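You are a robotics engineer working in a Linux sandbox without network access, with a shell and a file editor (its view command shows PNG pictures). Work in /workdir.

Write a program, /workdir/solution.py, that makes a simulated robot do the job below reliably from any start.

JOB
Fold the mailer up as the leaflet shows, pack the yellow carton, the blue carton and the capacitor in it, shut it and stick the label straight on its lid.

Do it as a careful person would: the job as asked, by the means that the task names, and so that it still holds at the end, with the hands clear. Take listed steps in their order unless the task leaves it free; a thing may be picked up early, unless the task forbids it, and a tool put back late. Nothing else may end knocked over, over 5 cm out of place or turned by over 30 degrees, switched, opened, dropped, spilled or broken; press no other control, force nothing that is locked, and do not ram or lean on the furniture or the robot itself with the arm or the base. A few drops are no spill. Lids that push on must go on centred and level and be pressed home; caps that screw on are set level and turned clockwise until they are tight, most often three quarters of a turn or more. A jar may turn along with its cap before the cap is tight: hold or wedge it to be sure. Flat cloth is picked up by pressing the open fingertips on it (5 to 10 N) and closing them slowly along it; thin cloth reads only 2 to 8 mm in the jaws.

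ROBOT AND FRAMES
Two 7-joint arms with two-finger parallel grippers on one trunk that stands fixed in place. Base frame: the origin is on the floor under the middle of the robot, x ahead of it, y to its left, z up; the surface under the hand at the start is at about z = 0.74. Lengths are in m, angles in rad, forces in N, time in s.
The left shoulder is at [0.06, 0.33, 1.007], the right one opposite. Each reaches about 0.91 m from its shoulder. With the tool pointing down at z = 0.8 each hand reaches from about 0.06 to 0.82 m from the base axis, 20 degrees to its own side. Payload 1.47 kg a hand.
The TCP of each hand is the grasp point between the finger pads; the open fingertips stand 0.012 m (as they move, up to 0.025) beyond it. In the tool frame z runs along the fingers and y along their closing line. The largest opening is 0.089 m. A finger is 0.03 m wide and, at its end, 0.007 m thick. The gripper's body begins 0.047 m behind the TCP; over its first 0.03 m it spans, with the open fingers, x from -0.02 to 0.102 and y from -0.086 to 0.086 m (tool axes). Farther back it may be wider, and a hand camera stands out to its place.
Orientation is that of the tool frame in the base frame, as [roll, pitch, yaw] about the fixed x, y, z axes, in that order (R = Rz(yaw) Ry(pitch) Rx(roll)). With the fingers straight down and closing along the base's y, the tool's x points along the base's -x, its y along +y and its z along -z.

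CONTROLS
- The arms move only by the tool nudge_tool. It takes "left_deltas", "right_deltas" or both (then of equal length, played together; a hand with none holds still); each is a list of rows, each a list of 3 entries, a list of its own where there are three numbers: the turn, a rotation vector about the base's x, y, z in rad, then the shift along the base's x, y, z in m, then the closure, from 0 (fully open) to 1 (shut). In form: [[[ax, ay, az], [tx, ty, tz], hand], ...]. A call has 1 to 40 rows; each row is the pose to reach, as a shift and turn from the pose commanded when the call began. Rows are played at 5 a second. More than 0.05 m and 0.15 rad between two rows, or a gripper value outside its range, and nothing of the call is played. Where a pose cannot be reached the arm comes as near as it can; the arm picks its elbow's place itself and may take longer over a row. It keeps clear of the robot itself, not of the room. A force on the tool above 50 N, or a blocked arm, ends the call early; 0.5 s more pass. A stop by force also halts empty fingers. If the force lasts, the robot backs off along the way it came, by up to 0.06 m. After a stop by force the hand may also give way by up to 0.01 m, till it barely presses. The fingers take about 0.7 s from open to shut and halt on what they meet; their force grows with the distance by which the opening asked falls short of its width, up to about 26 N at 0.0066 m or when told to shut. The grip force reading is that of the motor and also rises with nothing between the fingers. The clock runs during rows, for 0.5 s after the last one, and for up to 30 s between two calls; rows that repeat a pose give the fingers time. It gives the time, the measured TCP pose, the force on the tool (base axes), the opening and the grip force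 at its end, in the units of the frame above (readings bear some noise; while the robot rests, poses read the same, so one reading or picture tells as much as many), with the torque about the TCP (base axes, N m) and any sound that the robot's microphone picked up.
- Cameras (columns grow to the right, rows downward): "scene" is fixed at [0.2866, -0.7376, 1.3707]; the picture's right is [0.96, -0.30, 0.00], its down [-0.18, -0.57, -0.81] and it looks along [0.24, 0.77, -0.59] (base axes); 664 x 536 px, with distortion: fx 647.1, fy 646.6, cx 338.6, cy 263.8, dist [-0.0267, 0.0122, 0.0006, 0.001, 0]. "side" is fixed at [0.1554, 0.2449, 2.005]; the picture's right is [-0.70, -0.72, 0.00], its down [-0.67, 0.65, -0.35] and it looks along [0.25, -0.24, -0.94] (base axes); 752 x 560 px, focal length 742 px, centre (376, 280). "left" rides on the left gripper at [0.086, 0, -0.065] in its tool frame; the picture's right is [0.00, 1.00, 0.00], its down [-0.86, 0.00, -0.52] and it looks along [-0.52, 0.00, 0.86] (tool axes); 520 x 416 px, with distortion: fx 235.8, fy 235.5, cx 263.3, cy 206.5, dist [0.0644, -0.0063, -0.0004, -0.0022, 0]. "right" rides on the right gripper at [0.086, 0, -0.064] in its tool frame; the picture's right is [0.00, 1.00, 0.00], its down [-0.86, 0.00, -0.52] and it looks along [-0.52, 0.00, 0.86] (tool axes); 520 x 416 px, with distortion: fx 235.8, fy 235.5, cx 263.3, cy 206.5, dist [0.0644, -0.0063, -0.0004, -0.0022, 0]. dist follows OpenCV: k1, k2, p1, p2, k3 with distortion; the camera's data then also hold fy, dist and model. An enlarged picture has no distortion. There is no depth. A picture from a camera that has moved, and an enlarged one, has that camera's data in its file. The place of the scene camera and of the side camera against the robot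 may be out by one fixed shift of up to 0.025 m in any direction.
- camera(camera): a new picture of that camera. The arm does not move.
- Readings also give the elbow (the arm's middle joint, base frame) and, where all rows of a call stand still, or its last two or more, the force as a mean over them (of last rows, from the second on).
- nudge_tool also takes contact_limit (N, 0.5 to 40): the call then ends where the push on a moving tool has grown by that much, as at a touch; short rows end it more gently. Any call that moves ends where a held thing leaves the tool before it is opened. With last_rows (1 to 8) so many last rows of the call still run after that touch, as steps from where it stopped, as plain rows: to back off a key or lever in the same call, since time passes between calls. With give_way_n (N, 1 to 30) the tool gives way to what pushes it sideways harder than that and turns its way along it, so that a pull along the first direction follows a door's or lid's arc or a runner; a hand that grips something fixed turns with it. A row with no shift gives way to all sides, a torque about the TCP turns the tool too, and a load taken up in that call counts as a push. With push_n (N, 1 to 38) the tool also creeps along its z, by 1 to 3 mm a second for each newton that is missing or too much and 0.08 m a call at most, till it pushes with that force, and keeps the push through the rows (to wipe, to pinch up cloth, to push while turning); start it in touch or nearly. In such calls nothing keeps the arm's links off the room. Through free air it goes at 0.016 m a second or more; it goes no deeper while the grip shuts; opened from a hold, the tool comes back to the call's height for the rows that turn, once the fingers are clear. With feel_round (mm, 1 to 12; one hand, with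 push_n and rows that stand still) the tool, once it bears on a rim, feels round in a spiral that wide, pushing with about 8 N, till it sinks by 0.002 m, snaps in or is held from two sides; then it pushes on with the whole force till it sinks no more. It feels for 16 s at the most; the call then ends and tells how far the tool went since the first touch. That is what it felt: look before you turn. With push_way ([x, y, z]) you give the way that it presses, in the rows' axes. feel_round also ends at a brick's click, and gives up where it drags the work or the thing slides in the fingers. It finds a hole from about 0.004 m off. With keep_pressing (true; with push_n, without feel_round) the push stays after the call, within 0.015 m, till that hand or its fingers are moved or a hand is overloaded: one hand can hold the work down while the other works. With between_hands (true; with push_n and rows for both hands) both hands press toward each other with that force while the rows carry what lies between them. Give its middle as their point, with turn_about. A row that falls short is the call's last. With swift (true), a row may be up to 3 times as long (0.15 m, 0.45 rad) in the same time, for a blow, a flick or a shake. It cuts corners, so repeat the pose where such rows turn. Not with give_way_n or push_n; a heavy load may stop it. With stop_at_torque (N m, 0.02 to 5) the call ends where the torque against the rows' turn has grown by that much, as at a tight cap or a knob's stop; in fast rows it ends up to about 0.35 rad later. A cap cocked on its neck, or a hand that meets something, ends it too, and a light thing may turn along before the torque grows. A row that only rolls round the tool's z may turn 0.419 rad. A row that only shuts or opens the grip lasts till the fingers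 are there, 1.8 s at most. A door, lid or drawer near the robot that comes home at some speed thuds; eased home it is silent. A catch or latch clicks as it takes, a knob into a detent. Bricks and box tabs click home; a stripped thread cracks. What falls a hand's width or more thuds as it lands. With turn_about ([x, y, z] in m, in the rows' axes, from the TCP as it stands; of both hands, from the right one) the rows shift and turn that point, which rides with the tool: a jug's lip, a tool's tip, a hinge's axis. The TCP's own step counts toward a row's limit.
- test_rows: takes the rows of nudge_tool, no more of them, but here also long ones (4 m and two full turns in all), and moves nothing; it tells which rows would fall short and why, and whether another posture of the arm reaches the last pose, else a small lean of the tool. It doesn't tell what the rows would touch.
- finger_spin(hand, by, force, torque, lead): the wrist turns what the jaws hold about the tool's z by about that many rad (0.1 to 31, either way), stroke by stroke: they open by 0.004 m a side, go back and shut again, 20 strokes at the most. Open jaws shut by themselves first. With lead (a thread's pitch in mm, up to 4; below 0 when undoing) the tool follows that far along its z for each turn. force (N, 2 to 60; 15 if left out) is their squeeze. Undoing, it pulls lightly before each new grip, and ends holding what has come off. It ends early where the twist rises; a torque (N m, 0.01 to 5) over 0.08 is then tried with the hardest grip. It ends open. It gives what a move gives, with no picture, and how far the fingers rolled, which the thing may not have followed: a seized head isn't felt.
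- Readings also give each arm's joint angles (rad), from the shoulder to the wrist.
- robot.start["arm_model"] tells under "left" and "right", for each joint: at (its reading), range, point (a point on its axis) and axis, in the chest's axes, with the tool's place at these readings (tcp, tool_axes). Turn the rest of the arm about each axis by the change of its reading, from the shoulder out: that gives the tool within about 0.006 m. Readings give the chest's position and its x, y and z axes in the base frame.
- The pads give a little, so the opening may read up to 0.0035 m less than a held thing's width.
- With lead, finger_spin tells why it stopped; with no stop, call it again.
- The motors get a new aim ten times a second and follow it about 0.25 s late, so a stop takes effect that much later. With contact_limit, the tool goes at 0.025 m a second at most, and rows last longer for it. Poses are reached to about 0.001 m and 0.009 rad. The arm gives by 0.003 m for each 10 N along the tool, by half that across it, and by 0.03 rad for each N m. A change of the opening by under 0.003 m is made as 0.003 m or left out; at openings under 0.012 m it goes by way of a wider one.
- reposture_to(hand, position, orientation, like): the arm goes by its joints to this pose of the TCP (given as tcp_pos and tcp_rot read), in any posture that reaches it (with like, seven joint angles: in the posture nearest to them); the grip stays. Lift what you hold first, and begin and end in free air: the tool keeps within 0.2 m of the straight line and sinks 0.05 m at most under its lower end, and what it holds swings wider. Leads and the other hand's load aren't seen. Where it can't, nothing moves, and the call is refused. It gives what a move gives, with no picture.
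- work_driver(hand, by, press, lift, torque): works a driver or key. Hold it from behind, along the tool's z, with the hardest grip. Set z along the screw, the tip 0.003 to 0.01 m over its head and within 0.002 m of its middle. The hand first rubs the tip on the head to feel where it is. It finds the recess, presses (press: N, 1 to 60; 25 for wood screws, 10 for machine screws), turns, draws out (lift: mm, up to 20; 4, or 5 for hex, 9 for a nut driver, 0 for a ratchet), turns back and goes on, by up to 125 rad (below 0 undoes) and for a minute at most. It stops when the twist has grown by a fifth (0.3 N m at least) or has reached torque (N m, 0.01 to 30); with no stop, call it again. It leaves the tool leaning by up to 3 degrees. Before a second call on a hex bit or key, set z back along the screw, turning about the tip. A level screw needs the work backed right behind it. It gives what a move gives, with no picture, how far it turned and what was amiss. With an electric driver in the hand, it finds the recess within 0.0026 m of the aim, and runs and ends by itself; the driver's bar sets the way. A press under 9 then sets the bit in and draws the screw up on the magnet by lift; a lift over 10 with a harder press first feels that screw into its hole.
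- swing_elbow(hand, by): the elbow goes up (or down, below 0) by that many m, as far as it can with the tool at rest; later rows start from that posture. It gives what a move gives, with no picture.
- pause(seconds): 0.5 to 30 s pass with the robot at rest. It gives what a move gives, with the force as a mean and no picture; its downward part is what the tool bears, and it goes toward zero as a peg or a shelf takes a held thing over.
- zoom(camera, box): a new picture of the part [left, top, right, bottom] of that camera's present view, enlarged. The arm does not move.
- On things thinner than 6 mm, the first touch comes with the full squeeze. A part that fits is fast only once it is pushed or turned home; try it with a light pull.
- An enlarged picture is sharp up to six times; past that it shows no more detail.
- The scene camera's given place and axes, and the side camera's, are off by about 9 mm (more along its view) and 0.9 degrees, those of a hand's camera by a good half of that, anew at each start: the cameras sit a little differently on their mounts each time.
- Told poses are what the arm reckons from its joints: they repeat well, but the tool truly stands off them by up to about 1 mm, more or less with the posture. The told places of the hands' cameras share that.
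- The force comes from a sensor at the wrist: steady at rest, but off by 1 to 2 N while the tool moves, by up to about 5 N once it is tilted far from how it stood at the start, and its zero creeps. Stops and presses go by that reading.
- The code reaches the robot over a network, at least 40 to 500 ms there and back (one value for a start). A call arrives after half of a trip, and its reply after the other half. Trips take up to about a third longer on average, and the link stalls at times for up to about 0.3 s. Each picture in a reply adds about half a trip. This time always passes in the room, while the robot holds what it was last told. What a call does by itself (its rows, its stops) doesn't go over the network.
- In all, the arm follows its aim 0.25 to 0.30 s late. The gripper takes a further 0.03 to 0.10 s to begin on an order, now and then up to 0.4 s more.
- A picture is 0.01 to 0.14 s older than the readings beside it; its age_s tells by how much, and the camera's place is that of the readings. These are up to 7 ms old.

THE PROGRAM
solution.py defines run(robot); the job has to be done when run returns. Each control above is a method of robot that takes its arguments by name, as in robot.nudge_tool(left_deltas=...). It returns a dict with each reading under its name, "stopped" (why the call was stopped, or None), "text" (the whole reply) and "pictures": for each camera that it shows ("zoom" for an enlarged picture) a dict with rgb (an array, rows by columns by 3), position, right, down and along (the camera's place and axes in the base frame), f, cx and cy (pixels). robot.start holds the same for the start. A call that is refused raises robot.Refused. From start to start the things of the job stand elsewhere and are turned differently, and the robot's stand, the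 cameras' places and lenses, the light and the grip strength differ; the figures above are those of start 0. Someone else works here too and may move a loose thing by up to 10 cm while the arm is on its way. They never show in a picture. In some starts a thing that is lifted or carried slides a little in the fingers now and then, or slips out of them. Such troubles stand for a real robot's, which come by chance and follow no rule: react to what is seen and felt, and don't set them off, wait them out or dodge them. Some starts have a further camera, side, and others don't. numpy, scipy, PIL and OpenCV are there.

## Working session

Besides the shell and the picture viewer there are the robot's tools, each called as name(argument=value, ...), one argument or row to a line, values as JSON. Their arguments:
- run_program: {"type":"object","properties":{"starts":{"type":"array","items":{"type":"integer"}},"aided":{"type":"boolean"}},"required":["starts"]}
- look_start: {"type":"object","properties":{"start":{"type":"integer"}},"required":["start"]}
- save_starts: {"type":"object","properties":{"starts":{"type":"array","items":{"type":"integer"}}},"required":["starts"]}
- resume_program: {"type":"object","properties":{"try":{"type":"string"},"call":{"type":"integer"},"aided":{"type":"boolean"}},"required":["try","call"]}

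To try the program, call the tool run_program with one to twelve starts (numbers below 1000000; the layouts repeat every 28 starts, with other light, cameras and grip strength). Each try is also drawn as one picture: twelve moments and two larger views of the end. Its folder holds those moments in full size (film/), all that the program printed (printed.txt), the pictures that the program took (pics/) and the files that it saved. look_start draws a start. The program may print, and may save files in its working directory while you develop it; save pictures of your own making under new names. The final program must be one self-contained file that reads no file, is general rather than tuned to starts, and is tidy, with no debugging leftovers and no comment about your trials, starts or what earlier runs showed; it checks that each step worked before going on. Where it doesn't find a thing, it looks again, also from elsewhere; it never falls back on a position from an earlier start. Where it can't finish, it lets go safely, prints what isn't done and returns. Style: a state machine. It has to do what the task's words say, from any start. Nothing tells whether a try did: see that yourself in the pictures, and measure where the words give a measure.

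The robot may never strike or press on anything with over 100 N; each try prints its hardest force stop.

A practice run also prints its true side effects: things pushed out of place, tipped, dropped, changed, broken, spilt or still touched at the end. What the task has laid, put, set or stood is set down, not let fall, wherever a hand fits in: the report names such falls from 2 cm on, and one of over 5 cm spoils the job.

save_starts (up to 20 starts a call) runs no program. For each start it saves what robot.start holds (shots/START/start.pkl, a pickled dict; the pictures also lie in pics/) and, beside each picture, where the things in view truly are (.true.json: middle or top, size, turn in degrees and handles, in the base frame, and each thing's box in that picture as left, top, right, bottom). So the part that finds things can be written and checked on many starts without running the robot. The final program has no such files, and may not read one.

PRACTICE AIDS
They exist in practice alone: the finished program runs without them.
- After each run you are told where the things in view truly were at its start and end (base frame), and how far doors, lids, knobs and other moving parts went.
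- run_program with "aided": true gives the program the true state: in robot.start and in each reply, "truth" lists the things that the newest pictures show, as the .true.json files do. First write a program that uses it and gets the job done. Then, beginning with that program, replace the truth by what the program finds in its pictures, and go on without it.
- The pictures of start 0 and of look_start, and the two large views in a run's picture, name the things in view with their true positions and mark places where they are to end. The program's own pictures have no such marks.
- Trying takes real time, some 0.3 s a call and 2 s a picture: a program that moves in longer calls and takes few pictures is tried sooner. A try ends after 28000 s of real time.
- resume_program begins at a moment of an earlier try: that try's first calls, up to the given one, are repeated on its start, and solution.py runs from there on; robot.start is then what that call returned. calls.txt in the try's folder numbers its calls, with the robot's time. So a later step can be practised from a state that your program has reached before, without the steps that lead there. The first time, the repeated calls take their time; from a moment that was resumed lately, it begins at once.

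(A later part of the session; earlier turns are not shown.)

```bash
cd /workdir; for f in dev/exp_walls.py dev/exp_back.py dev/exp_ears.py; do echo "=== $f"; sed -n '/^def run/,$p' $f; done
```

```text
=== dev/exp_walls.py
def run(robot):
    a,d,go=begin(robot,Frame(514.8,-3,-89.43)); box=Mailer(d.F); P=box.frame.pose
    pin(a,d,box,'right',30,85,(20,0))
    E,O=pad_lift(a,go,box,'left',(-40,51.6),(0,-1),162.2,180,45,7)
    R=lambda th,r=42,dv=0: P((-40,-51.6-r*cos(th)+dv,r*sin(th)),180,(0,-45),FULL_GAP,(0,-44.4,0))
    go('off',left=[E(p,O(p)) for p in (37,29,22)]+[E(22,-14),R(25,dv=-35),R(12,dv=-25),R(12)],dwell=1)
    box2=true_box(d,box,at=(0,0,40)); d.F=box.frame
    if box2.angles['back']<10: return
    let_go(a,'right',40); d.st('let go')
    pin(a,d,box,'right',50,-5,(20,-8))
    box=true_box(d,box); P=box.frame.pose
    go('front',left=[R(t) for t in range(20,71,10)],dwell=1)
    go('back',left=[R(t) for t in (55,40)]+[R(40,dv=-30),P((-150,-130,150),180,(0,-10),0)],dwell=1)
    S=lambda b,lid=10,**k: lid_push(box,'left',b,lid,**k)
    go('under',left=[P((-150,-130,150),-90),S(40,0,u=160),S(25,0,u=110),S(8,0,u=110),S(8,0)],dwell=1)
    box=true_box(d,box,at=(0,50,50))
    go('lid',left=[S(b,min(b/3,10)) for b in range(15,96,10)],dwell=1)
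    box=true_box(d,box,at=(0,50,50))
    go('back',left=[S(85,8),S(70,4),S(55,0),S(35,0)],dwell=1)
    let_go(a,'right',80)
    pin(a,d,box,'right',165,0,(15,0))
    box=true_box(d,box,at=(0,50,50)); P=box.frame.pose
    go('over',left=[S(b,min((b-35)/5,10)) for b in list(range(35,140,10))+[143]],dwell=1)
    box=true_box(d,box,at=(0,0,50)); a.wait(6); d.st('waited')
    go('back',left=[S(b,(b-80)/8) for b in range(135,70,-10)]+[S(70,0,u=160)],dwell=1)
    box=true_box(d,box,at=(0,0,50)); P=box.frame.pose
    W=lambda al: touching(box.folded({'front':al}),'front',(30,-51.6-44),-90,(-10,-15),centre=(-15,0,0))
    go('front',left=[P((-200,0,160),-90),P((-100,-120,130),-90),W(20).moved([-25,0,80]),W(20).moved([-25,0,5])],dwell=1)
    go('over',left=[W(b) for b in list(range(35,140,10))+[146]],dwell=1)
    box=true_box(d,box,at=(0,0,50)); a.wait(6); d.st('waited')
    go('back',left=[W(b) for b in range(135,60,-10)]+[W(65).moved([-10,0,100])],dwell=1)
    box=true_box(d,box,at=(0,0,50))
    go(left=P((-200,-50,160),-90))
    let_go(a,'right',120)
    box=true_box(d,box,at=(0,0,50))
=== dev/exp_back.py
def run(robot):
    a,d,go=begin(robot,Frame(505,-14,-89)); box=Mailer(d.F,{'front':32,'back':42})
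    a.aim['left']=a.aim['left'].but(gap=0); a.aim['right']=a.aim['right'].but(gap=0); HELD['right']=(unit(np.array([60,-330,0])-a.aim['right'].at*[1,1,0])*7.8,26)
    box=true_box(d,box,at=(0,50,50)); P=box.frame.pose
    S=lambda b,lid=10,**k: lid_push(box,'left',b,lid,**k)
    K=lambda b,r: back_push(box,b,r)
    go('over',left=[S(b,min((b-35)/5,10)) for b in list(range(35,130,10))+[132]],dwell=1)
    go('slide',left=[K(134,r) for r in (150,125,100,75,48)],dwell=1)
    box2=true_box(d,box,at=(0,0,50),cam='side'); d.F=box.frame
    go('more',left=[K(b,48) for b in (140,146,151,156)],dwell=1)
    box2=true_box(d,box,at=(0,0,50)); d.F=box.frame; a.wait(8); d.st('waited')
    go('slide',left=[K(145,48)]+[K(134,r) for r in (48,75,100,125,150)]+[S(132)],dwell=1)
    go('back',left=[S(b,(b-90)/8) for b in range(125,70,-10)]+[S(70,0,u=160)],dwell=1)
    box=true_box(d,box,at=(0,0,50)); P=box.frame.pose
    W=lambda al: touching(box.folded({'front':al}),'front',(30,-51.6-44),-90,(-10,-15),centre=(-15,0,0))
    go('front',left=[P((-200,0,160),-90),P((-100,-120,130),-90),W(20).moved([-25,0,80]),W(20).moved([-25,0,5])],dwell=1)
    go('over',left=[W(b) for b in list(range(35,140,10))+[146]],dwell=1)
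    box=true_box(d,box,at=(0,0,50)); a.wait(6); d.st('waited')
    go('back',left=[W(b) for b in range(135,60,-10)]+[W(65).moved([-10,0,100])],dwell=1)
    go(left=P((-200,-80,180),180))
    ease(a,'right'); go(right=[a.aim['right'].moved(UP*60),P((260,-120,200),270)])
    for i in range(3):
        box=true_box(d,box,at=(0,0,50),cam='side'); a.wait(8); d.st('waited')
=== dev/exp_ears.py
def run(robot):
    a,d,go=begin(robot,Frame(505,-14,-89)); box=Mailer(d.F,{'front':82,'back':79,'lid':6}); P=box.frame.pose
    go(right=P((230,-60,180),270),left=P((-200,-80,180),180))
    box=true_box(d,box,at=(0,0,50)); 
    grip_hold(a,d,go,box,'left'); box=true_box(d,box,at=(0,0,50))
    fold_ear(a,d,go,box,'right','back'); fold_ear(a,d,go,box,'right','front')
    grip_release(a,d,go,'left')
    go(right=P((230,-60,180),0),left=P((-200,-80,180),-90))
    box=true_box(d,box,at=(0,0,50)); 
    grip_hold(a,d,go,box,'right'); box=true_box(d,box,at=(0,0,50))
    fold_ear(a,d,go,box,'left','back'); fold_ear(a,d,go,box,'left','front')
    box=true_box(d,box,at=(0,0,50),cam='side'); 
```

```bash
cd /workdir; for f in runs/033_start24 runs/036_start24 runs/038_start24 runs/040_start24 runs/041_start24 runs/042_start24 runs/045_start24 runs/047_start24; do echo "=== $f"; sed -n '/^def run/,$p' $f/solution.py; done; echo; sed -n '/^def run/,$p' dev/exp_label.py | head -5; cat dev/lg.sh dev/show.sh dev/mont.py; cat /tmp/t3.py
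```

```text
=== runs/033_start24
def run(robot):
    a,d,go=begin(robot,Frame(507,-13,-89)); box=Mailer(d.F,{'front':82,'back':86,'lid':1}); P=box.frame.pose
    box=true_box(d,box,at=(0,0,50)); 
    grip_hold(a,d,go,box,'left')
    fold_ear(a,d,go,box,'right','back'); fold_ear(a,d,go,box,'right','front')
    grip_release(a,d,go,'left')
    go(right=P((230,-60,180),0),left=P((-200,-80,180),-90))
    box=true_box(d,box,at=(0,0,50)); 
    grip_hold(a,d,go,box,'right')
    fold_ear(a,d,go,box,'left','back'); fold_ear(a,d,go,box,'left','front')
    box=true_box(d,box,at=(0,0,50)); 
    roll_side(a,d,go,box,'left')
=== runs/036_start24
def run(robot):
    a,d,go=begin(robot,Frame(505,-10,-88)); box=Mailer(d.F,{'front':87,'back':80,'lid':1}); P=box.frame.pose
    a.aim['right']=a.aim['right'].but(gap=0); HELD['right']=(unit(np.array([60,-330,0])-a.aim['right'].at*[1,1,0])*3.6,12)
    box=true_box(d,box,at=(0,0,50),cam='side'); P=box.frame.pose; s=-1; side='left'; X=box.frame.axes
    K=lambda u,z,g=30: P((s*(u+g/2),0,z),SPIN[side],(0,-6),g)
    for u,z,g in ((58,22,31),(60,11,29),(77.8,11,9.6),(77.8,11,9.6),(77.8,7,9.6),(82.5,9,0),(82.5,5,0),(70,8,25)):
        go('push',**{side:K(u,z,g)},dwell=4,step=3)
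        log(u,z,g,a.gap(side),a.reply['left_grip_force'],[l for l in a.reply['text'].split('\n') if not l.startswith(('left','right','chest','time'))])
    go('away',**{side:[a.aim[side].moved(UP*60),a.aim[side].moved(X@[s*60,-30,150])]})
    box=true_box(d,box,at=(-50,0,50),cam='side')
=== runs/038_start24
def run(robot):
    a,d,go=begin(robot,Frame(505,-12,-88)); box=Mailer(d.F,{'front':87,'back':88,'lid':1})
    a.aim['left']=a.aim['left'].but(gap=0)
    box=true_box(d,box,at=(0,0,50),cam='side'); P=box.frame.pose; s=1; side='right'; X=box.frame.axes
    K=lambda u,z,g: P((s*u,0,z),SPIN[side],(0,-6),g)
    for u,z,g in ((82.6,11,0),(82.6,9,0),(82.6,7,0),(82.6,5,0),(82.5,8,25)):
        go('push',**{side:K(u,z,g)},dwell=3,step=3)
        log(u,z,g,a.gap(side),a.reply['right_grip_force'],[l for l in a.reply['text'].split('\n') if not l.startswith(('left','right','chest','time'))])
    go('away',**{side:[a.aim[side].moved(UP*60),a.aim[side].moved(X@[s*20,-30,150])]})
    box=true_box(d,box,at=(-50,0,50),cam='side')
=== runs/040_start24
def run(robot):
    a,d,go=begin(robot,Frame(505,-11,-87)); box=Mailer(d.F,{'front':87,'back':88,'lid':1}); P=box.frame.pose
    box=true_box(d,box,at=(0,0,80),cam='side'); 
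    grip_hold(a,d,go,box,'right',u=39,lean=30)
    if a.gap('right')>6: return
    fold_wing(a,d,go,box,'left',top=157,wait=5)
    box=true_box(d,box,at=(0,0,80),cam='side'); P=box.frame.pose
    G=lambda l,t,g: tuck_grip(box,'left',l,t,g)
    go('above',left=[P((-170,0,260),180,gap=50),G(0,0,50).moved(UP*60),G(0,0,50)],dwell=1)
    go('grip',left=G(0,0,0),dwell=1); log(a.gap('left'))
    go('turn',left=[G(-t/9,t,0) for t in range(10,91,10)],dwell=1)
    a.wait(4)
    go('back',left=[G(0,t,0) for t in (75,62,50)],dwell=1)
    go('open',left=G(0,50,40),dwell=1)
    p=a.aim['left']; p=p.moved(-p.axes[:,2]*50)
    V=lambda l,t,d_,g=None: vee(box,'left',l,t,d_,g)
    go('away',left=[p,V(0,35,40,FULL_GAP).moved(UP*50),V(0,35,40,FULL_GAP)],dwell=1)
    box=true_box(d,box,at=(0,0,120))
    go('push',left=[V(l,t,40,FULL_GAP) for l,t in ((2,45),(4,58),(5,70),(6,82),(6,95),(6,110))],dwell=1)
    true_box(d,box,at=(0,0,120)); d.F=box.frame
    go('vee',left=[V(8,120,38,70),V(10,128,36)],dwell=2); log(a.gap('left'))
    true_box(d,box,at=(0,0,120)); d.F=box.frame
    grip_release(a,d,go,'right')
    go(right=P((200,-120,200),0))
    true_box(d,box,at=(0,0,120)); d.F=box.frame
    go('carry',left=[V(20,128,33),V(30,127,31),V(40,126,30),V(50,124,29)],dwell=1); log(a.gap('left'))
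    true_box(d,box,at=(0,0,80)); d.F=box.frame
    go('in',left=[V(58,120,29),V(65,115,29)],dwell=1); log(a.gap('left'))
    true_box(d,box,at=(0,0,80)); d.F=box.frame
    D=lambda l,r: lid_down(box,'left',l,r)
    go('shut',left=[D(66,26),D(70,45),D(76,70),D(84,80),D(91,85)],dwell=2,step=12)
    true_box(d,box,at=(0,0,80)); d.F=box.frame
    go('up',left=a.aim['left'].moved(UP*100),dwell=2)
    a.wait(5)
    true_box(d,box,at=(0,0,80))
=== runs/041_start24
def run(robot):
    a,d,go=begin(robot,Frame(505,-11,-87)); box=Mailer(d.F,{'front':87,'back':88,'lid':1}); P=box.frame.pose
    a.aim['right']=a.aim['right'].but(gap=0); HELD['right']=(unit(np.array([60,-330,0])-a.aim['right'].at*[1,1,0])*3.6,12)
    a.aim['left']=a.aim['left'].but(gap=FULL_GAP)
    grip_release(a,d,go,'right')
    box=true_box(d,box,at=(0,0,80),cam='side'); P=box.frame.pose
    p=rim_pin(box,'right')
    go(right=[P((120,-120,170),270),p.moved(UP*40),p.moved(UP*2)]); bear(a,d,'right',12)
    box=true_box(d,box,at=(0,0,80),cam='side'); P=box.frame.pose
    V=lambda l,t,d_,g=None: vee(box,'left',l,t,d_,g,u=35)
    F=lambda tag,poses,**k: firm(a,d,go,tag,'left',poses,'right',**k)
    F('push',[V(l,t,40,FULL_GAP) for l,t in ((0,35),(2,45),(4,58),(5,70),(6,82),(6,95),(6,110))],dwell=1)
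    F('vee',[V(8,120,38,70),V(10,128,36)],dwell=2); log(a.gap('left'))
    F('carry',[V(20,128,33),V(30,127,31)],dwell=1); log(a.gap('left'))
    true_box(d,box,at=(0,0,80)); d.F=box.frame
    F('carry',[V(40,126,30),V(50,124,29)],dwell=1); log(a.gap('left'))
    b=true_box(d,box,at=(0,0,80)); d.F=box.frame
    if b.angles['lid']<40: return
    F('in',[V(58,120,29),V(65,115,29)],dwell=1); log(a.gap('left'))
    true_box(d,box,at=(0,0,80)); d.F=box.frame
    D=lambda l,r: lid_down(box,'left',l,r,u=35)
    F('shut',[D(66,26),D(70,35),D(74,45)],dwell=2,step=12)
    true_box(d,box,at=(0,0,80)); d.F=box.frame
    ease(a,'right'); go('leave',right=[a.aim['right'].moved(box.frame.axes@[20,-30,20]),P((200,-120,200),270)])
    firm(a,d,go,'shut','left',[D(76,70),D(84,80),D(91,85)],None,dwell=2,step=12)
    true_box(d,box,at=(0,0,80),cam='side'); d.F=box.frame
    go('up',left=a.aim['left'].moved(UP*100),dwell=2)
    a.wait(5)
    go(left=P((-200,-80,200),180))
    true_box(d,box,at=(0,0,80),cam='side')
=== runs/042_start24
def run(robot):
    a,d,go=begin(robot,Frame(505,-11,-87)); box=Mailer(d.F,{'front':87,'back':88,'lid':1}); P=box.frame.pose
    a.aim['right']=a.aim['right'].but(gap=0); HELD['right']=(unit(np.array([60,-330,0])-a.aim['right'].at*[1,1,0])*3.6,12)
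    a.aim['left']=a.aim['left'].but(gap=FULL_GAP)
    box=true_box(d,box,at=(0,0,80),cam='side'); P=box.frame.pose
    V=lambda l,t,d_,g=None: vee(box,'left',l,t,d_,g)
    F=lambda tag,poses,**k: firm(a,d,go,tag,'left',poses,'right',**k)
    F('push',[V(l,t,40,FULL_GAP) for l,t in ((0,35),(2,45),(4,58),(5,70),(6,82),(6,95),(6,110))],dwell=1)
    F('vee',[V(8,120,38,70),V(10,128,36)],dwell=2); log(a.gap('left'))
    F('carry',[V(20,128,33),V(30,127,31),V(40,126,30),V(50,124,29)],dwell=1); log(a.gap('left'))
    b=true_box(d,box,at=(0,0,80)); d.F=box.frame
    if b.angles['lid']<40: return
    F('in',[V(58,120,28),V(65,116,27),V(70,112,25)],dwell=1); log(a.gap('left'))
    true_box(d,box,at=(0,0,80)); d.F=box.frame
    D=lambda l,r,g=FULL_GAP: lid_down(box,'left',l,r,g)
    F('shut',[D(72,72,45),D(74,74)],dwell=2,step=12)
    true_box(d,box,at=(0,0,80)); d.F=box.frame
    ease(a,'right'); go('leave',right=[a.aim['right'].moved(box.frame.axes@[20,-30,20]),P((200,-120,200),270)])
    firm(a,d,go,'shut','left',[D(80,78),D(86,80),D(93,80)],None,dwell=2,step=12)
    true_box(d,box,at=(0,0,80),cam='side'); d.F=box.frame
    firm(a,d,go,'more','left',[D(98,80)],None,dwell=4,step=12)
    go('up',left=a.aim['left'].moved(UP*100),dwell=2)
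    a.wait(5)
    go(left=P((-200,-80,200),180))
    true_box(d,box,at=(0,0,80),cam='side')
=== runs/045_start24
def run(robot):
    a,d,go=begin(robot,Frame(500,-13,-82)); B=d.F
    L=Frame(549,-341,-71,815.5)
    def lab(z):
        for t in z.get('truth',[]):
            if t['name']=='label': log('   label',L.local(1000*np.array(t['centre'])),B.local(1000*np.array(t['centre'])),t['yaw'],t['tilt'],t['size'],t['foot_top_z'])
    def look(at,cam='scene',r=70):
        d.F=Frame(at[0],at[1],0,at[2]); z=d.snap(at=(0,0,0),r=r,cam=cam); d.F=B; lab(z)
    H=lambda v,z,gap,p=22: L.pose((0,v,z),0,(0,-(90-p)),gap)
    go('turn',right=[L.pose((0,-60,150),0,gap=24),H(-70,40,24)],dwell=1)
    go('near',right=[H(-50,6,24),H(-22,0,24)],dwell=1)
    look(L.origin)
    go('pinch',right=[H(-22,1,12),H(-22,3,0)],dwell=3); log(a.gap('right'),a.reply['right_grip_force'])
    look(L.origin)
    go('lift',right=[H(-21,10,0)],dwell=3,step=3); look(L.origin)
    go('lift',right=[H(-19,25,0)],dwell=3,step=3); look(L.origin)
    go('lift',right=[H(-30,60,0)],dwell=3,step=6); look(L.world((0,0,45))); look(L.world((0,0,45)),'side')
    log(a.gap('right'),a.reply['right_grip_force'])
=== runs/047_start24
def run(robot):
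    a,d,go=begin(robot,Frame(500,-13,-82)); B=d.F; a.aim['right']=a.aim['right'].but(gap=0)
    lab,look=label_tools(d,B)
    H=lambda v,z,gap,p=22: B.pose((20,v,z),0,(0,-(90-p)),gap)
    T=lambda v,z,u=20: B.pose((u,v,z),180,(0,0),0)
    go('above',left=[T(20,150,-60),T(20,90),T(20,63)],dwell=1); lab(a.reply)
    bear(a,d,'left',8); lab(a.reply); look(B.world((20,0,65)))
    go('open',right=[H(-22,75,10)],dwell=3); lab(a.reply)
    for v in (-26,-32,-40,-50):
        go('out',right=[H(v,76,10)],dwell=2,step=3); lab(a.reply)
    look(B.world((20,0,65)))
    go('out',right=[H(-70,90,10),H(-120,140,10)],dwell=2,step=10); lab(a.reply)
    ease(a,'left'); go(left=[T(20,80),T(20,150,-150)]); lab(a.reply); look(B.world((20,0,65)),'side',r=110); look(B.world((20,0,65)),r=70)
    for v in (0,-25):
        go(left=[T(v,100),T(v,63)]); bear(a,d,'left',8); lab(a.reply); ease(a,'left'); go(left=T(v,90))
    go(left=T(20,150,-150)); look(B.world((20,0,65)),'side',r=110); look(B.world((20,0,65)),r=70)

def run(robot):
    a,d,go=begin(robot,Frame(500,-13,-82)); B=d.F; a.aim['right']=a.aim['right'].but(gap=0)
    lab,look=label_tools(d,B)
    H=lambda v,z,gap,p=22: B.pose((20,v,z),0,(0,-(90-p)),gap)
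    T=lambda v,z,u=20: B.pose((u,v,z),180,(0,0),0)
#!/bin/bash
# short log of the last run: dev/lg.sh [lines] [regex of angle names to drop]
cd /workdir; d=${RUN:-$(ls -d runs/* | tail -1)}; echo $d; tail -n ${1:-60} $d/log.txt | sed -E "s/ (${2:-zzz})=[-0-9]+//g; s/, /,/g" | cut -c1-${W:-240}; date
#!/bin/bash
cd /workdir; rm -f v/a.png; d=${RUN:-$(ls -d runs/* | tail -1)}; echo $d; tail -n ${3:-80} $d/log.txt; ls $d/s[0-9]*.png >/dev/null 2>&1 && python3 dev/mont.py v/a.png ${1:-4} ${2:-450} $d/s[0-9]*.png; date
#!/usr/bin/env python3
"""mont.py out cols width files..."""
import sys
from PIL import Image, ImageDraw
out,cols,w=sys.argv[1],int(sys.argv[2]),int(sys.argv[3]); fs=sys.argv[4:]
ims=[Image.open(f).convert('RGB') for f in fs]
h=max(int(i.size[1]*w/i.size[0]) for i in ims)
rows=(len(ims)+cols-1)//cols
W=Image.new('RGB',(cols*w,rows*h))
for k,(i,f) in enumerate(zip(ims,fs)):
    j=i.resize((w,int(i.size[1]*w/i.size[0])),Image.LANCZOS)
    d=ImageDraw.Draw(j); n=f.split('/')[-1][:-4]; d.rectangle([0,0,7*len(n),12],fill='black'); d.text((1,0),n,fill='yellow')
    W.paste(j,((k%cols)*w,(k//cols)*h))
W.save(out)
exec(open('/tmp/t1.py').read().split("if __name__")[0]); exec(open('dev/plan.py').read())
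from PIL import Image
ims=[]
def px(p): return np.round((np.array([796,996])-np.asarray(p)[...,1::-1])/CELL*1.7).astype(np.int32)
for d in sorted(glob.glob('runs/050*')):
    V,T=load(d); t0=time.time()
    S=[v for (h,t),v in V.items() if t in ('near','far')]
    sc,b=find_blank(S); b,E,fit=calibrate(S+[V[h,'side'] for h in HANDS],b)
    for v in V.values(): v.correct(E[v.hand])
    things=b.solids(); its=[]
    for n in ITEMS:
        sc,it=find_item(S,n,True); it,fit=fit_item([V['left',n]],n,it,8); things+=it.solids(); its.append(it)
    sc,lab=find_label([V['right','label']]); lab,fit=fit_item([V['right','label']],'label',lab,8)
    e=find_table_edge(S,min([b.frame.world((0,45,0))[0]]+[i.frame.origin[0] for i in its])-15)
    tb=Table(e,find_clutter(S,things),lab); G=tb.work_place(b,its); R_=tb.route(b.frame,G,its)
    taken=cells_of(BLANK,R_)|cells_of(LOW_WORK,frame_values(G))
    im=np.dstack([np.clip(mosaic(S,[v.bright for v in S],0)[0]*140,0,255)]*3).astype('u1'); im[tb.room==0,0]=255; im[int((e-100)/CELL)]=(0,255,0); im[taken,2]=220
    im=cv2.resize(im[::-1,::-1],None,fx=1.7,fy=1.7,interpolation=cv2.INTER_NEAREST)
    for o in BLANK+HIGH_WORK: cv2.polylines(im,[px(spread(np.array(frame_values(G)),o))],True,(255,255,0),1)
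    for k,it in enumerate(its):
        if distance_to(taken)[footprint([it])].min()<12:
            oth=its[:k]+its[k+1:]; c,p,pk=tb.grasp('left',it,oth,np.zeros_like(taken),False); q=tb.parking_place('left',taken,oth,it.frame.origin); cv2.line(im,px(it.frame.origin).tolist(),px(q).tolist(),(0,255,255),2); its[k]=Item(Frame(q[0],q[1],0),it.size); print('   park',k,round(c,1),p.lean)
    r=R_; n=0
    while len(r)>1:
        try: st=tb.stroke(r)
        except Setback as x: print(x); break
        for h,c in (('left',(0,0,0)),('right',(255,255,255))): cv2.polylines(im,[px(np.array([p.at for p in st[h]]))],False,c,2)
        r=r[len(st['left'])-1:]; n+=1
    print(d,'label',err(lab.frame,T['label']),'edge',e,'goal',frame_values(G),'route',len(R_),'strokes',n,round(time.time()-t0,1))
    ims.append(im)
Image.fromarray(np.vstack([np.hstack(ims[:3]),np.hstack(ims[3:])])).save('v/a.png')
```

```bash
cd /workdir; sed -n '/^def run/,$p' runs/050_start13/solution.py; cat /tmp/t1.py; cat runs/047_start24/log.txt | cut -c1-220; head -c 2500 shots/24/pics/000_scene.true.json
```

```text
def run(robot):
    a=Arms(robot); W=Frame(0,0,0); shots=[]; T={t['name']:t for t in robot.start['truth']}; mount={}
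    for h in HANDS:
        c=robot.start['pictures'][h]; p=a.measured(h)
        mount[h]=((1000*c['position']-p.tcp)@p.axes, np.array([c['right'],c['down'],c['along']])@p.axes); log(h,mount[h][0],mount[h][1][2]*100,c['f'],c['cx'],c['cy'])
    def view(h,at,spin,dist,lean=(0,0),gap=0):
        return Pose(at,spin,lean,gap,mount[h][0]-UP*tip_reach(gap)+dist*unit(mount[h][1][2]-.2*mount[h][1][1]))
    def shot(h,tag,box=(0,0,520,416)):
        z=robot.zoom(camera=h,box=list(box)); shots.append((h,tag,z,a.reply)); T.update({t['name']:t for t in z.get('truth',[])})
    def go(tag,paths,**k):
        r=a.move(paths,**k)
        if r or 'reach' in a.reply['text']: log(tag,r,[l[:150] for l in a.reply['text'].split('\n') if 'reach' in l])
    for h,s in SIDES.items():
        p=W.pose((380,-s*200,350),s*180,gap=FULL_GAP)
        a.reply=robot.reposture_to(hand=h,position=(p.tcp/1000).tolist(),orientation=Rotation.from_matrix(p.axes).as_euler('xyz').tolist(),like=[0.8,-0.45,-0.3,2.05,-0.15,1.5,-2.6])
        a.aim[h]=p
    home={h:W.pose((380,-s*200,350),s*180) for h,s in SIDES.items()}
    go('near',home,dwell=1)
    for h in HANDS: shot(h,'near')
    go('far',{h:W.pose((560,-s*200,330),s*180,(-10,0)) for h,s in SIDES.items()},dwell=1)
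    for h in HANDS: shot(h,'far')
    if 'mailer' not in T or 'label' not in T: T.update({t['name']:t for t in robot.camera(camera='scene')['truth']})
    def frame(n): m=T[n]; return Frame(m['centre'][0]*1000,m['centre'][1]*1000,m['yaw'])
    B=frame('mailer'); c=B.world((0,45,0))
    go('side',{h:view(h,c,-s*90,440,(-12,-s*16)) for h,s in SIDES.items()},dwell=1)
    for h in HANDS: shot(h,'side',(70,10,450,310))
    go('home',home)
    for n in ('yellow carton','blue carton','capacitor','label'):
        h='right' if n=='label' else 'left'; at=1000*np.array(T[n]['centre']); hd=np.degrees(np.arctan2(at[1]+330*SIDES[h],at[0]-60))
        go(n,{h:view(h,at,hd+SIDES[h]*140,210,(-5,0),FULL_GAP)},dwell=1); shot(h,n,(160,80,360,240))
    pickle.dump((shots,T,mount),open('shots.pkl','wb'))
    go('home',{h:p.moved([0,-SIDES[h]*100,0]) for h,p in home.items()})
    d=Dbg(a,B); h='left' if c[1]>0 else 'right'; N=[10,14,20][int(abs(c[0]))%3]
    p=Pose(c+UP*4,-20,gap=FULL_GAP); dy=np.array([0,40,0])
    go('over',{h:[p.moved(UP*150),p.moved(UP*20),p]},dwell=1)
    a.press(h,N); d.st('press %d'%N)
    p=a.aim[h]
    go('drag',{h:[p.but(spin=20).moved(dy)]},step=8,swing=4,dwell=3,push_n=N,push_way=[0,0,-1]); d.st('drag'); log(a.aim[h].at-a.measured(h).at, a.measured(h).spin)
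    a.resync(h); a.lift_off(h,150); shot(h,'after'); E=frame('mailer'); log('want 40,40: turned',wrap(E.yaw-B.yaw),E.world((0,45,0))-c)
import pickle,glob,time
for f in ('motion','model','vision'): exec(open('dev/%s.py'%f).read())
np.set_printoptions(precision=2,suppress=True,linewidth=200)
class R: pass
def poses(r):
    o=R(); o.start=r; return Arms(o).aim
def load(d):
    shots,T,m=pickle.load(open(d+'/shots.pkl','rb'))
    return {(h,t):View(z['pictures']['zoom'],h,poses(r),np.zeros(6)) for h,t,z,r in shots},T
def err(F,t,m=360): return np.r_[F.origin[:2]-1000*np.array(t['centre'][:2]),(F.yaw-t['yaw']+m/2)%m-m/2]
if __name__=='__main__':
  for d in sorted(glob.glob('runs/050*')):
    V,T=load(d); t0=time.time()
    S=[v for (h,t),v in V.items() if t in ('near','far')]
    sc,b=find_blank(S); print(d,'coarse',round(sc,2),err(b.frame,T['mailer']),round(time.time()-t0,1))
    b,E,fit=calibrate(S+[V[h,'side'] for h in HANDS],b); print('  cal',err(b.frame,T['mailer']),E['left'],E['right'],round(fit.support,2),fit.doubt[:9],round(time.time()-t0,1))
    for v in V.values(): v.correct(E[v.hand])
    for n in list(ITEMS)+['label']:
        sc,it=find_label(S) if n=='label' else find_item(S,n,np.ones(GRID.shape[:2],bool))
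        m=360 if n=='label' else 90 if n[0]=='b' else 180; e=err(it.frame,T[n],m)
        if np.abs(e[:2]).max()>20: it.frame=Frame(*(1000*np.array(T[n]['centre'][:2])+5),T[n]['yaw']+8,it.frame.origin[2])
        it,fit=fit_item([V['right' if n=='label' else 'left',n]],n,it,8); print('  ',n[:4],round(sc,2),e,err(it.frame,T[n],m),round(fit.support,2))
    print(round(time.time()-t0,1))
above t 520.9 l [20.2, 20.0, 63.4] [-0.2, 0.1, 0.1] r [20.6, -22.1, 71.5] [-0.7, 1.2, 0.8] | M[0, 0, 1] y0 t0 lid=91 F=89 tuck=88 B=91 Rtop=83 Rwing=96 Rin=96 Rout=90 Ltop=82 Lwing=90 Lin=97 
   label [21.1, -0.9, 64.0] 0.0 14 [56.0, 73.0]
hold t 523.2 l [19.3, 18.9, 60.8] [-0.4, -0.2, 8.0] r [20.3, -22.0, 71.5] [-0.8, 1.3, 0.7] | M[0, 0, 1] y0 t0 lid=91 F=89 tuck=88 B=91 Rtop=83 Rwing=96 Rin=96 Rout=90 Ltop=82 Lwing=90 Lin=97 
   label [21.1, -0.9, 64.0] 0.0 17 [54.0, 74.0]
   snap  M[-3, 20, -64] y-82 t0 lid=91 F=89 tuck=88 B=91 Rtop=83 Rwing=96 Rin=96 Rfe=89 Rout=90 Ltop=82 Lwing=90
   label [21.1, -0.9, 64.0] 0.0 17 [54.0, 74.0]
open t 525.6 l [19.4, 18.9, 60.7] [-0.3, -0.2, 8.0] r [19.9, -22.4, 75.0] [-0.7, 1.0, 0.8] | M[0, 0, 1] y0 t0 lid=91 F=89 tuck=88 B=91 Rtop=83 Rwing=96 Rin=96 Rfe=89 Rout=90 Ltop=82 Lwing=90 
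   label [21.1, -0.9, 63.0] 0.0 12 [56.0, 70.0]
out t 527.0 l [19.4, 18.9, 60.7] [-0.3, -0.2, 8.0] r [19.7, -26.1, 76.0] [-0.6, 1.0, 0.7] | M[0, 0, 1] y0 t0 lid=92 F=89 tuck=88 B=91 Rtop=83 Rwing=96 Rin=96 Rfe=89 Rout=90 Ltop=82 Lwing=90 
   label [21.1, -0.9, 62.0] 0.0 10 [56.0, 68.0]
out t 528.5 l [19.4, 18.9, 60.7] [-0.3, -0.2, 8.0] r [20.2, -32.4, 76.1] [-0.6, 0.8, 0.8] | M[0, 0, 1] y0 t0 lid=92 F=89 tuck=88 B=91 Rtop=83 Rwing=96 Rin=96 Rout=90 Rfe=89 Ltop=82 Lwing=90 
   label [21.1, -0.9, 60.0] 0.0 3 [58.0, 62.0]
out t 530.3 l [19.4, 18.9, 60.7] [-0.3, -0.2, 8.0] r [19.8, -39.9, 76.4] [-0.8, 0.9, 0.8] | M[0, 0, 1] y0 t0 lid=92 F=89 tuck=88 B=91 Rtop=83 Rwing=96 Rin=96 Rout=90 Rfe=89 Ltop=82 Lwing=90 
   label [21.1, -0.9, 60.0] 0.0 3 [58.0, 62.0]
out t 532.2 l [19.4, 18.9, 60.7] [-0.4, -0.2, 8.0] r [19.7, -49.5, 76.4] [-0.6, 1.0, 0.8] | M[0, 0, 1] y0 t0 lid=92 F=89 tuck=88 B=91 Rtop=83 Rwing=96 Rin=96 Rout=90 Rfe=89 Ltop=82 Lwing=90 
   label [21.1, -0.9, 60.0] 0.0 3 [58.0, 62.0]
   snap  M[-3, 20, -64] y-82 t0 lid=92 F=89 tuck=88 B=91 Rtop=83 Rwing=96 Rin=96 Rout=90 Rfe=89 Ltop=82 Lwing=90
   label [21.1, -0.9, 60.0] 0.0 3 [58.0, 62.0]
out t 535.9 l [19.4, 18.9, 60.7] [-0.3, -0.2, 8.0] r [20.3, -120.0, 140.1] [-0.7, 0.8, 0.8] | M[0, 0, 1] y0 t0 lid=92 B=91 Rtop=83 Rwing=96 Rin=96 Rout=90 tuck=88 F=89 Rfe=89 Ltop=82 Lwing=90 
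   label [21.1, -0.9, 60.0] 0.0 3 [58.0, 62.0]
   label [21.1, -0.9, 60.0] 0.0 3 [58.0, 62.0]
   snap  M[-3, 20, -64] y-82 t0 Ltop=82 F=89 tuck=88 Lout=90 Lwing=90 Lin=97 lid=91 Rfe=89 Rtop=83 Rwing=96 Rin=96
   label [21.1, -0.9, 60.0] 0.0 3 [58.0, 62.0]
   snap  M[-3, 20, -64] y-82 t0 Ltop=82 F=89 tuck=88 Lout=90 Lwing=90 Lin=97 lid=91 Rfe=89 Rtop=83 Rwing=96 Rin=96
   label [21.1, -0.9, 60.0] 0.0 3 [58.0, 62.0]
hold t 544.9 l [19.9, -1.2, 59.8] [-1.2, -0.9, 8.0] r [20.3, -119.9, 139.9] [-0.9, 0.9, 0.8] | M[0, 0, 1] y0 t0 lid=92 Rtop=83 Rwing=96 tuck=88 F=89 B=91 Rin=96 Rout=90 Rfe=89 Ltop=82 Lwing=90 
   label [21.1, -0.9, 60.0] 0.0 3 [58.0, 62.0]
hold t 550.5 l [19.2, -25.6, 58.9] [-1.1, -0.8, 7.8] r [20.3, -119.9, 140.0] [-0.8, 0.9, 0.7] | M[0, 1, 1] y0 t0 lid=92 tuck=88 F=89 Rtop=83 Rwing=96 Rin=96 Rfe=89 Rout=90 B=91 Ltop=82 Lwing=90 
   label [21.1, -0.9, 60.0] 0.0 3 [58.0, 62.0]
   snap  M[-2, 20, -64] y-82 t0 Ltop=82 F=89 tuck=88 Lout=90 Lwing=90 Lin=97 lid=92 Rfe=89 Rtop=83 Rwing=96 Rin=96
   label [21.2, 0.0, 60.0] 0.0 3 [58.0, 62.0]
   snap  M[-2, 20, -64] y-82 t0 Ltop=82 F=89 tuck=88 Lout=90 Lwing=90 Lin=97 lid=92 Rfe=89 Rtop=83 Rwing=96 Rin=96
   label [21.2, 0.0, 60.0] 0.0 3 [58.0, 62.0]
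{"time_s": 0.0, "things": [{"name": "mailer", "centre": [0.459, -0.003, 0.741], "size": [0.171, 0.103, 0.003], "yaw": -90.0, "tilt": 0, "foot_top_z": [0.74, 0.743], "box": [253, 239, 333, 334]}, {"name": "yellow carton", "centre": [0.593, 0.233, 0.749], "size": [0.058, 0.036, 0.018], "yaw": 115.0, "tilt": 0, "foot_top_z": [0.74, 0.758], "box": [318, 154, 349, 185]}, {"name": "mailer inside", "top": [0.463, -0.003, 0.743], "size": [0.127, 0.076], "yaw": -90.0}, {"name": "blue carton", "centre": [0.627, 0.369, 0.748], "size": [0.04, 0.04, 0.017], "yaw": -101.0, "tilt": 0, "foot_top_z": [0.74, 0.757], "box": [324, 112, 344, 131]}, {"name": "capacitor", "centre": [0.706, 0.151, 0.749], "size": [0.047, 0.03, 0.019], "yaw": 141.0, "tilt": 0, "foot_top_z": [0.74, 0.759], "box": [387, 177, 415, 202]}, {"name": "label", "centre": [0.548, -0.341, 0.816], "size": [0.05, 0.068, 0.0], "yaw": -77.0, "tilt": 0, "foot_top_z": [0.815, 0.816], "box": [374, 422, 437, 480]}, {"name": "mailer left inner wall", "centre": [0.457, 0.177, 0.741], "handles": [[0.457, 0.198, 0.741]], "moves": "turns", "axis": [1.0, 0.01, 0.0], "pivot": [0.458, 0.148, 0.741], "now": -0.0, "shut_open": [90.0, 0.0], "box": [246, 190, 300, 221]}, {"name": "mailer left wall top", "centre": [0.458, 0.145, 0.741], "moves": "turns", "axis": [1.0, 0.01, 0.0], "pivot": [0.458, 0.142, 0.741], "now": -0.0, "shut_open": [90.0, 0.0], "box": [249, 212, 300, 224]}, {"name": "mailer left outer wall", "centre": [0.458, 0.112, 0.741], "moves": "turns", "axis": [1.0, 0.01, 0.0], "pivot": [0.458, 0.083, 0.741], "now": -0.0, "shut_open": [90.0, 0.0], "box": [247, 214, 310, 250]}, {"name": "mailer right front ear", "centre": [0.38, -0.109, 0.741], "handles": [[0.384, -0.126, 0.741]], "moves": "turns", "axis": [-1.0, -0.01, 0.0], "pivot":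 [0.377, -0.086, 0.741], "now": -0.0, "shut_open": [90.0, 0.0], "box": [236, 332, 274, 363]}, {"name": "mailer left front ear", "centre": [0.378, 0.101, 0.741], "handles": [[0.382, 0.118, 0.741]], "moves": "turns", "axis": [1.0, 0.01, 0.0], "pivot": [0.376, 0.079, 0.741], "now": -0.0, "shut_open": [90.0, 0.0], "box": [222, 231, 251, 258]}, {"name": "mailer right outer wall", "centre": [0.459, -0.119, 0.741], "moves": "turns", "axis": [-1.0, -0.01, 0.0], "pivot": [0.459, -0.089, 0.741], "now": -0.0, "shut_open": [90.0, 0.0], "box": [270, 319, 343, 367]}, {"name": "mailer front wall", "centre": [0.378, -0.004, 0.741], "moves": "turns", "axis": [-0.01, 1.0, 0.0], "pivot": [0.407, -0.004, 0.74
```

View /workdir/start0/pics/000_scene.png

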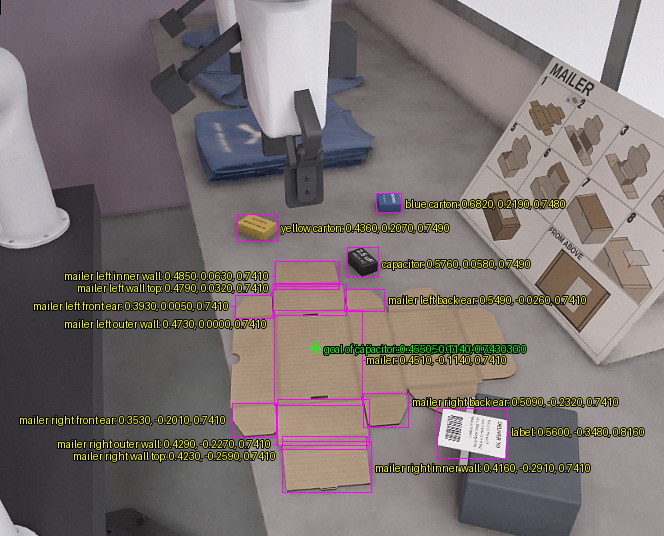

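```bash
cd /workdir; sed -n '/^def run/,$p' runs/046_start24/solution.py; cat runs/046_start24/log.txt | cut -c1-150 | head -30; cat runs/027_start24/log.txt | cut -c1-190 | head -60
```

```text
def run(robot):
    a,d,go=begin(robot,Frame(500,-13,-82)); B=d.F; a.aim['right']=a.aim['right'].but(gap=0)
    lab,look=label_tools(d,B)
    H=lambda v,z,gap,p=22: B.pose((20,v,z),0,(0,-(90-p)),gap)
    a.wait(5); lab(a.reply)
    go('over',right=[H(-22,135,0)],dwell=1); lab(a.reply)
    look(B.world((20,0,100)),'side')
    a.wait(5); lab(a.reply)
    for z in (115,105,95,85,77,71):
        go('down',right=[H(-22,z,0)],dwell=2,step=5); lab(a.reply)
    look(B.world((20,0,65)),'side')
    go('open',right=[H(-22,75,10)],dwell=3); lab(a.reply); look(B.world((20,0,65)),'side')
    go('out',right=[H(-45,76,10)],dwell=2,step=4); lab(a.reply); look(B.world((20,0,65)),'side')
    go('out',right=[H(-70,90,10),H(-90,140,10)],dwell=2,step=10); lab(a.reply); look(B.world((20,0,65)),'side',r=110)
   label [334.1, -8.6, 122.0] 11.0 46 [98.0, 147.0]
over t 502.3 l [-200.2, -62.9, 200.0] [0.1, -0.0, 0.2] r [20.0, -21.8, 136.3] [-0.5, 0.9, 0.7] | M[0, 0, 1] y0 t0 lid=91 Rtop=83 F=89 tuck=88 Rwing=96
   label [20.7, -3.9, 124.0] 0.0 46 [99.0, 148.0]
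   snap  M[-3, 20, -99] y-82 t0 lid=91 Rtop=83 F=89 tuck=88 Rwing=96 Rfe=89 Rin=96 Rout=90 Ltop=82 B=91 Lwing=90
   label [20.7, -3.9, 123.0] 0.0 46 [99.0, 148.0]
   label [20.7, -3.9, 123.0] 0.0 46 [98.0, 148.0]
down t 510.6 l [-200.0, -62.9, 200.0] [0.0, -0.1, 0.2] r [20.6, -21.4, 115.9] [-0.8, 1.0, 0.7] | M[0, 0, 1] y0 t0 lid=91 F=89 tuck=88 Rtop=83 Rwing=96
   label [20.8, -2.9, 103.0] 0.0 47 [78.0, 128.0]
down t 512.1 l [-200.1, -62.9, 200.0] [0.0, -0.1, 0.2] r [20.6, -21.9, 105.8] [-0.8, 1.0, 0.8] | M[0, 0, 1] y0 t0 lid=91 F=89 tuck=88 Rtop=83 Rwing=96
   label [20.7, -3.9, 93.0] 0.0 47 [68.0, 118.0]
down t 513.7 l [-200.0, -62.9, 200.0] [0.0, -0.1, 0.2] r [20.5, -21.9, 96.2] [-0.6, 1.0, 0.7] | M[0, 0, 1] y0 t0 lid=91 F=89 tuck=88 Rtop=83 Rwing=96 
   label [20.8, -2.9, 84.0] 0.0 41 [62.0, 107.0]
down t 515.2 l [-200.0, -62.9, 200.0] [-0.1, -0.0, 0.2] r [19.9, -22.2, 86.0] [-0.8, 1.0, 0.8] | M[0, 0, 1] y0 t0 lid=91 F=89 tuck=88 Rtop=83 Rwing=96
   label [19.9, -1.8, 76.0] 0.0 29 [59.0, 92.0]
down t 516.7 l [-200.0, -62.9, 200.0] [-0.1, -0.0, 0.2] r [19.9, -22.2, 77.8] [-0.7, 0.9, 0.9] | M[0, 0, 1] y0 t0 lid=91 F=89 tuck=88 Rtop=83 Rwing=96
   label [20.1, -0.8, 69.0] 0.0 20 [57.0, 81.0]
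down t 518.2 l [-200.0, -62.9, 200.0] [-0.1, -0.1, 0.2] r [19.9, -22.0, 71.7] [-0.7, 1.0, 0.9] | M[0, 0, 1] y0 t0 F=89 lid=91 tuck=88 Rtop=83 Rwing=96
   label [20.1, -0.8, 64.0] 0.0 14 [56.0, 73.0]
   snap  M[-3, 20, -64] y-82 t0 F=89 lid=91 tuck=88 Rtop=83 Rwing=96 Rfe=89 Rin=96 Rout=90 B=91 Ltop=82 Lwing=90
   label [20.1, -0.8, 64.0] 0.0 14 [56.0, 73.0]
open t 520.2 l [-200.0, -62.9, 200.0] [-0.1, -0.0, 0.1] r [20.1, -21.5, 75.8] [-0.7, 0.9, 0.7] | M[0, 0, 1] y0 t0 lid=91 F=89 tuck=88 Rtop=83 Rwing=96
   label [19.9, -1.8, 64.0] 0.0 14 [56.0, 73.0]
   snap  M[-3, 20, -64] y-82 t0 lid=91 F=89 tuck=88 Rtop=83 Rwing=96 Rfe=89 Rin=96 Rout=90 B=91 Ltop=82 Lwing=90
   label [19.9, -1.8, 64.0] 0.0 14 [56.0, 73.0]
out t 523.0 l [-200.0, -62.9, 200.0] [-0.2, -0.0, 0.1] r [20.5, -44.6, 76.6] [-0.8, 1.1, 0.8] | M[0, 0, 1] y0 t0 F=89 tuck=88 lid=91 Rfe=89 Rtop=83 Rw
   label [17.9, -23.7, 64.0] 5.0 15 [55.0, 74.0]
   snap  M[-3, 20, -64] y-82 t0 F=89 tuck=88 lid=91 Rfe=89 Rtop=83 Rwing=96 Rin=96 Rout=90 Ltop=82 Lwing=90 Lin=97
   label [17.9, -23.7, 64.0] 5.0 15 [55.0, 74.0]
out t 526.3 l [-200.0, -62.9, 200.0] [-0.2, 0.0, 0.1] r [19.9, -90.1, 140.2] [-0.7, 0.9, 0.8] | M[0, 0, 1] y0 t0 F=89 tuck=88 lid=91 Rtop=83 Rfe=89 Rw
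   label [17.1, -72.1, 123.0] 6.0 46 [97.0, 148.0]
hold t 44.7 l [-299.5, -3.8, 249.8] [-0.0, -0.0, -0.1] r [29.9, 85.9, 0.3] [1.0, -2.0, 25.7] | M[1, -1, 2] y0 t0 
edge t 55.5 l [-39.9, -110.1, 0.6] [-0.3, -8.1, 4.6] r [29.8, 85.9, 0.3] [0.9, -1.1, 25.7] | M[1, -1, 2] y0 t0 
  df [-0.3, -8.1, 4.5]
lift1 t 57.4 l [-40.4, -109.4, 5.9] [-0.7, -6.5, -0.2] r [29.9, 86.3, 0.3] [0.8, -1.1, 25.6] | M[1, 0, 3] y-1 t2 B=2 
  df [-0.7, -6.5, -0.3]
lift t 60.2 l [-40.4, -62.7, 113.2] [-2.3, -5.7, 3.4] r [30.2, 87.1, 0.7] [-0.2, 1.0, 24.6] | M[1, 13, 36] y-1 t41 B=41 F=8 Rout=3 Lout=2 
  df [-2.3, -5.7, 3.3]
off t 64.6 l [-39.6, -92.3, 9.6] [-0.2, 0.3, 0.8] r [30.3, 87.2, 0.5] [-0.2, 0.3, 26.2] | M[1, 3, 15] y-1 t16 B=16 F=1 Lout=3 Rout=3 
   snap look M[1, 3, 15] y-1 t16 B=16 F=1 Lout=3 Rout=3
let go t 66.7 l [-39.6, -92.1, 9.3] [-0.4, 0.6, 0.7] r [34.1, 79.1, 19.8] [0.0, 0.0, 0.1] | M[8, -6, 15] y2 t15 B=15 F=1 Lout=1 Rout=1 
hold t 71.7 l [-39.5, -92.2, 8.6] [-0.1, -0.6, -2.7] r [48.9, -4.3, 2.8] [-2.5, 2.4, 25.7] | M[7, -4, 1] y0 t0 F=25 Rout=1 B=15 
   snap look M[7, -4, 1] y0 t0 F=25 Rout=1 B=15
front t 74.3 l [-40.3, -67.4, 39.4] [-0.9, -2.9, -2.8] r [41.9, -0.7, 2.8] [-2.5, 2.7, 25.7] | M[0, 0, 1] y0 t0 F=68 Rout=1 B=15 
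back t 76.8 l [-149.9, -130.0, 150.6] [-0.1, 0.1, -0.2] r [41.9, -0.7, 2.8] [-2.2, 2.4, 26.0] | M[0, 0, 1] y0 t0 Rout=1 F=32 B=15 
under t 89.4 l [-69.8, 225.1, 25.1] [0.7, -0.8, -0.3] r [42.2, -1.0, 2.8] [-1.4, 2.0, 26.4] | M[0, 0, 1] y0 t0 Rout=1 F=32 B=15 
   snap look M[0, 0, 1] y0 t0 Rout=1 F=32 B=15
lid t 93.0 l [-71.2, 24.7, 175.6] [1.9, 4.7, 1.5] r [41.6, -1.9, 2.9] [-0.8, -0.9, 26.9] | M[0, -2, 1] y1 t0 B=94 Rout=1 tuck=1 F=32 lid=8 
   snap look M[0, -2, 1] y1 t0 B=94 Rout=1 tuck=1 F=32 lid=8
back t 95.8 l [-70.1, 195.5, 101.8] [0.9, -0.3, -0.1] r [41.9, -0.9, 2.7] [-1.2, 0.4, 27.0] | M[0, 0, 1] y0 t0 Rout=1 F=32 tuck=1 B=42 lid=1 
hold t 102.5 l [-70.5, 195.6, 102.0] [0.9, -0.8, -0.2] r [164.7, 0.3, 1.2] [-1.3, 0.0, 25.4] | M[3, -3, 2] y0 t0 Rtop=-1 Rin=1 tuck=1 lid=1 
   snap look M[3, -3, 2] y0 t0 Rtop=-1 Rin=1 tuck=1 lid=1
over t 106.3 l [-71.0, -88.2, 112.6] [1.0, 0.8, 0.8] r [162.3, 3.5, 1.1] [-1.1, -0.3, 26.6] | M[0, 0, 2] y0 t0 Rtop=-1 Rin=1 Rbe=-2 tuck=1 lid=18 
   snap look M[0, 0, 2] y0 t0 Rtop=-1 Rin=1 Rbe=-3 tuck=1 lid=18
waited t 113.4 l [-71.0, -88.2, 112.8] [0.8, -0.4, 1.2] r [162.3, 3.5, 1.1] [-1.1, -0.3, 26.8] | M[0, 0, 2] y0 t0 Rtop=-1 Rin=1 Rbe=-4 tuck=1 lid=17 
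back t 116.6 l [-160.3, 113.2, 166.2] [0.9, -0.6, -0.2] r [162.3, 3.5, 1.1] [-1.3, -0.2, 26.5] | M[0, 0, 2] y0 t0 Rtop=-1 Rin=1 Rbe=-1 Lbe=-1 B=80 
   snap look M[0, 0, 2] y0 t0 Rtop=-1 Rin=1 Rbe=-1 Lbe=-1 B=80
front t 122.3 l [29.5, -117.9, 20.4] [0.0, 0.0, 0.0] r [162.4, 3.6, 1.2] [-1.4, 0.2, 24.5] | M[0, 0, 2] y-0 t0 Rtop=-1 Rin=1 F=32 Rbe=-1 B=80 
over t 125.7 l [30.9, -19.1, 31.1] [-2.6, -6.2, 5.5] r [162.4, 3.8, 1.2] [-1.1, 1.6, 25.6] | M[0, 1, 1] y-1 t0 Rtop=-1 Rin=1 F=138 Rfe=-3 Rbe=-1 B=79 lid=6 Lfe=-3 
   snap look M[0, 1, 1] y-1 t0 Rtop=-1 Rin=1 F=139 Rfe=-4 Rbe=-1 B=79 lid=6 Lfe=-4
waited t 132.8 l [31.1, -18.9, 30.5] [-1.6, -4.9, 4.1] r [162.2, 4.1, 1.2] [-1.2, 1.6, 25.8] | M[0, 1, 1] y-0 t0 Rtop=-1 Rin=1 F=140 Rfe=-7 Rbe=-1 B=79 lid=6 Lfe=-7 
back t 135.9 l [29.4, -81.2, 140.9] [0.0, 0.0, -0.2] r [162.1, 4.1, 1.1] [-0.8, 1.3, 26.1] | M[0, 1, 2] y-0 t0 Rtop=-1 Rin=1 Rbe=-1 Rfe=-1 F=82 B=79 lid=6 
   snap look M[0, 1, 2] y-0 t0 Rtop=-1 Rin=1 Rbe=-1 Rfe=-1 F=82 B=79 lid=6
   snap look M[1, -3, 2] y-0 t0 Rfe=-1 Rbe=-1 lid=6 Lfe=-1 tuck=1
```

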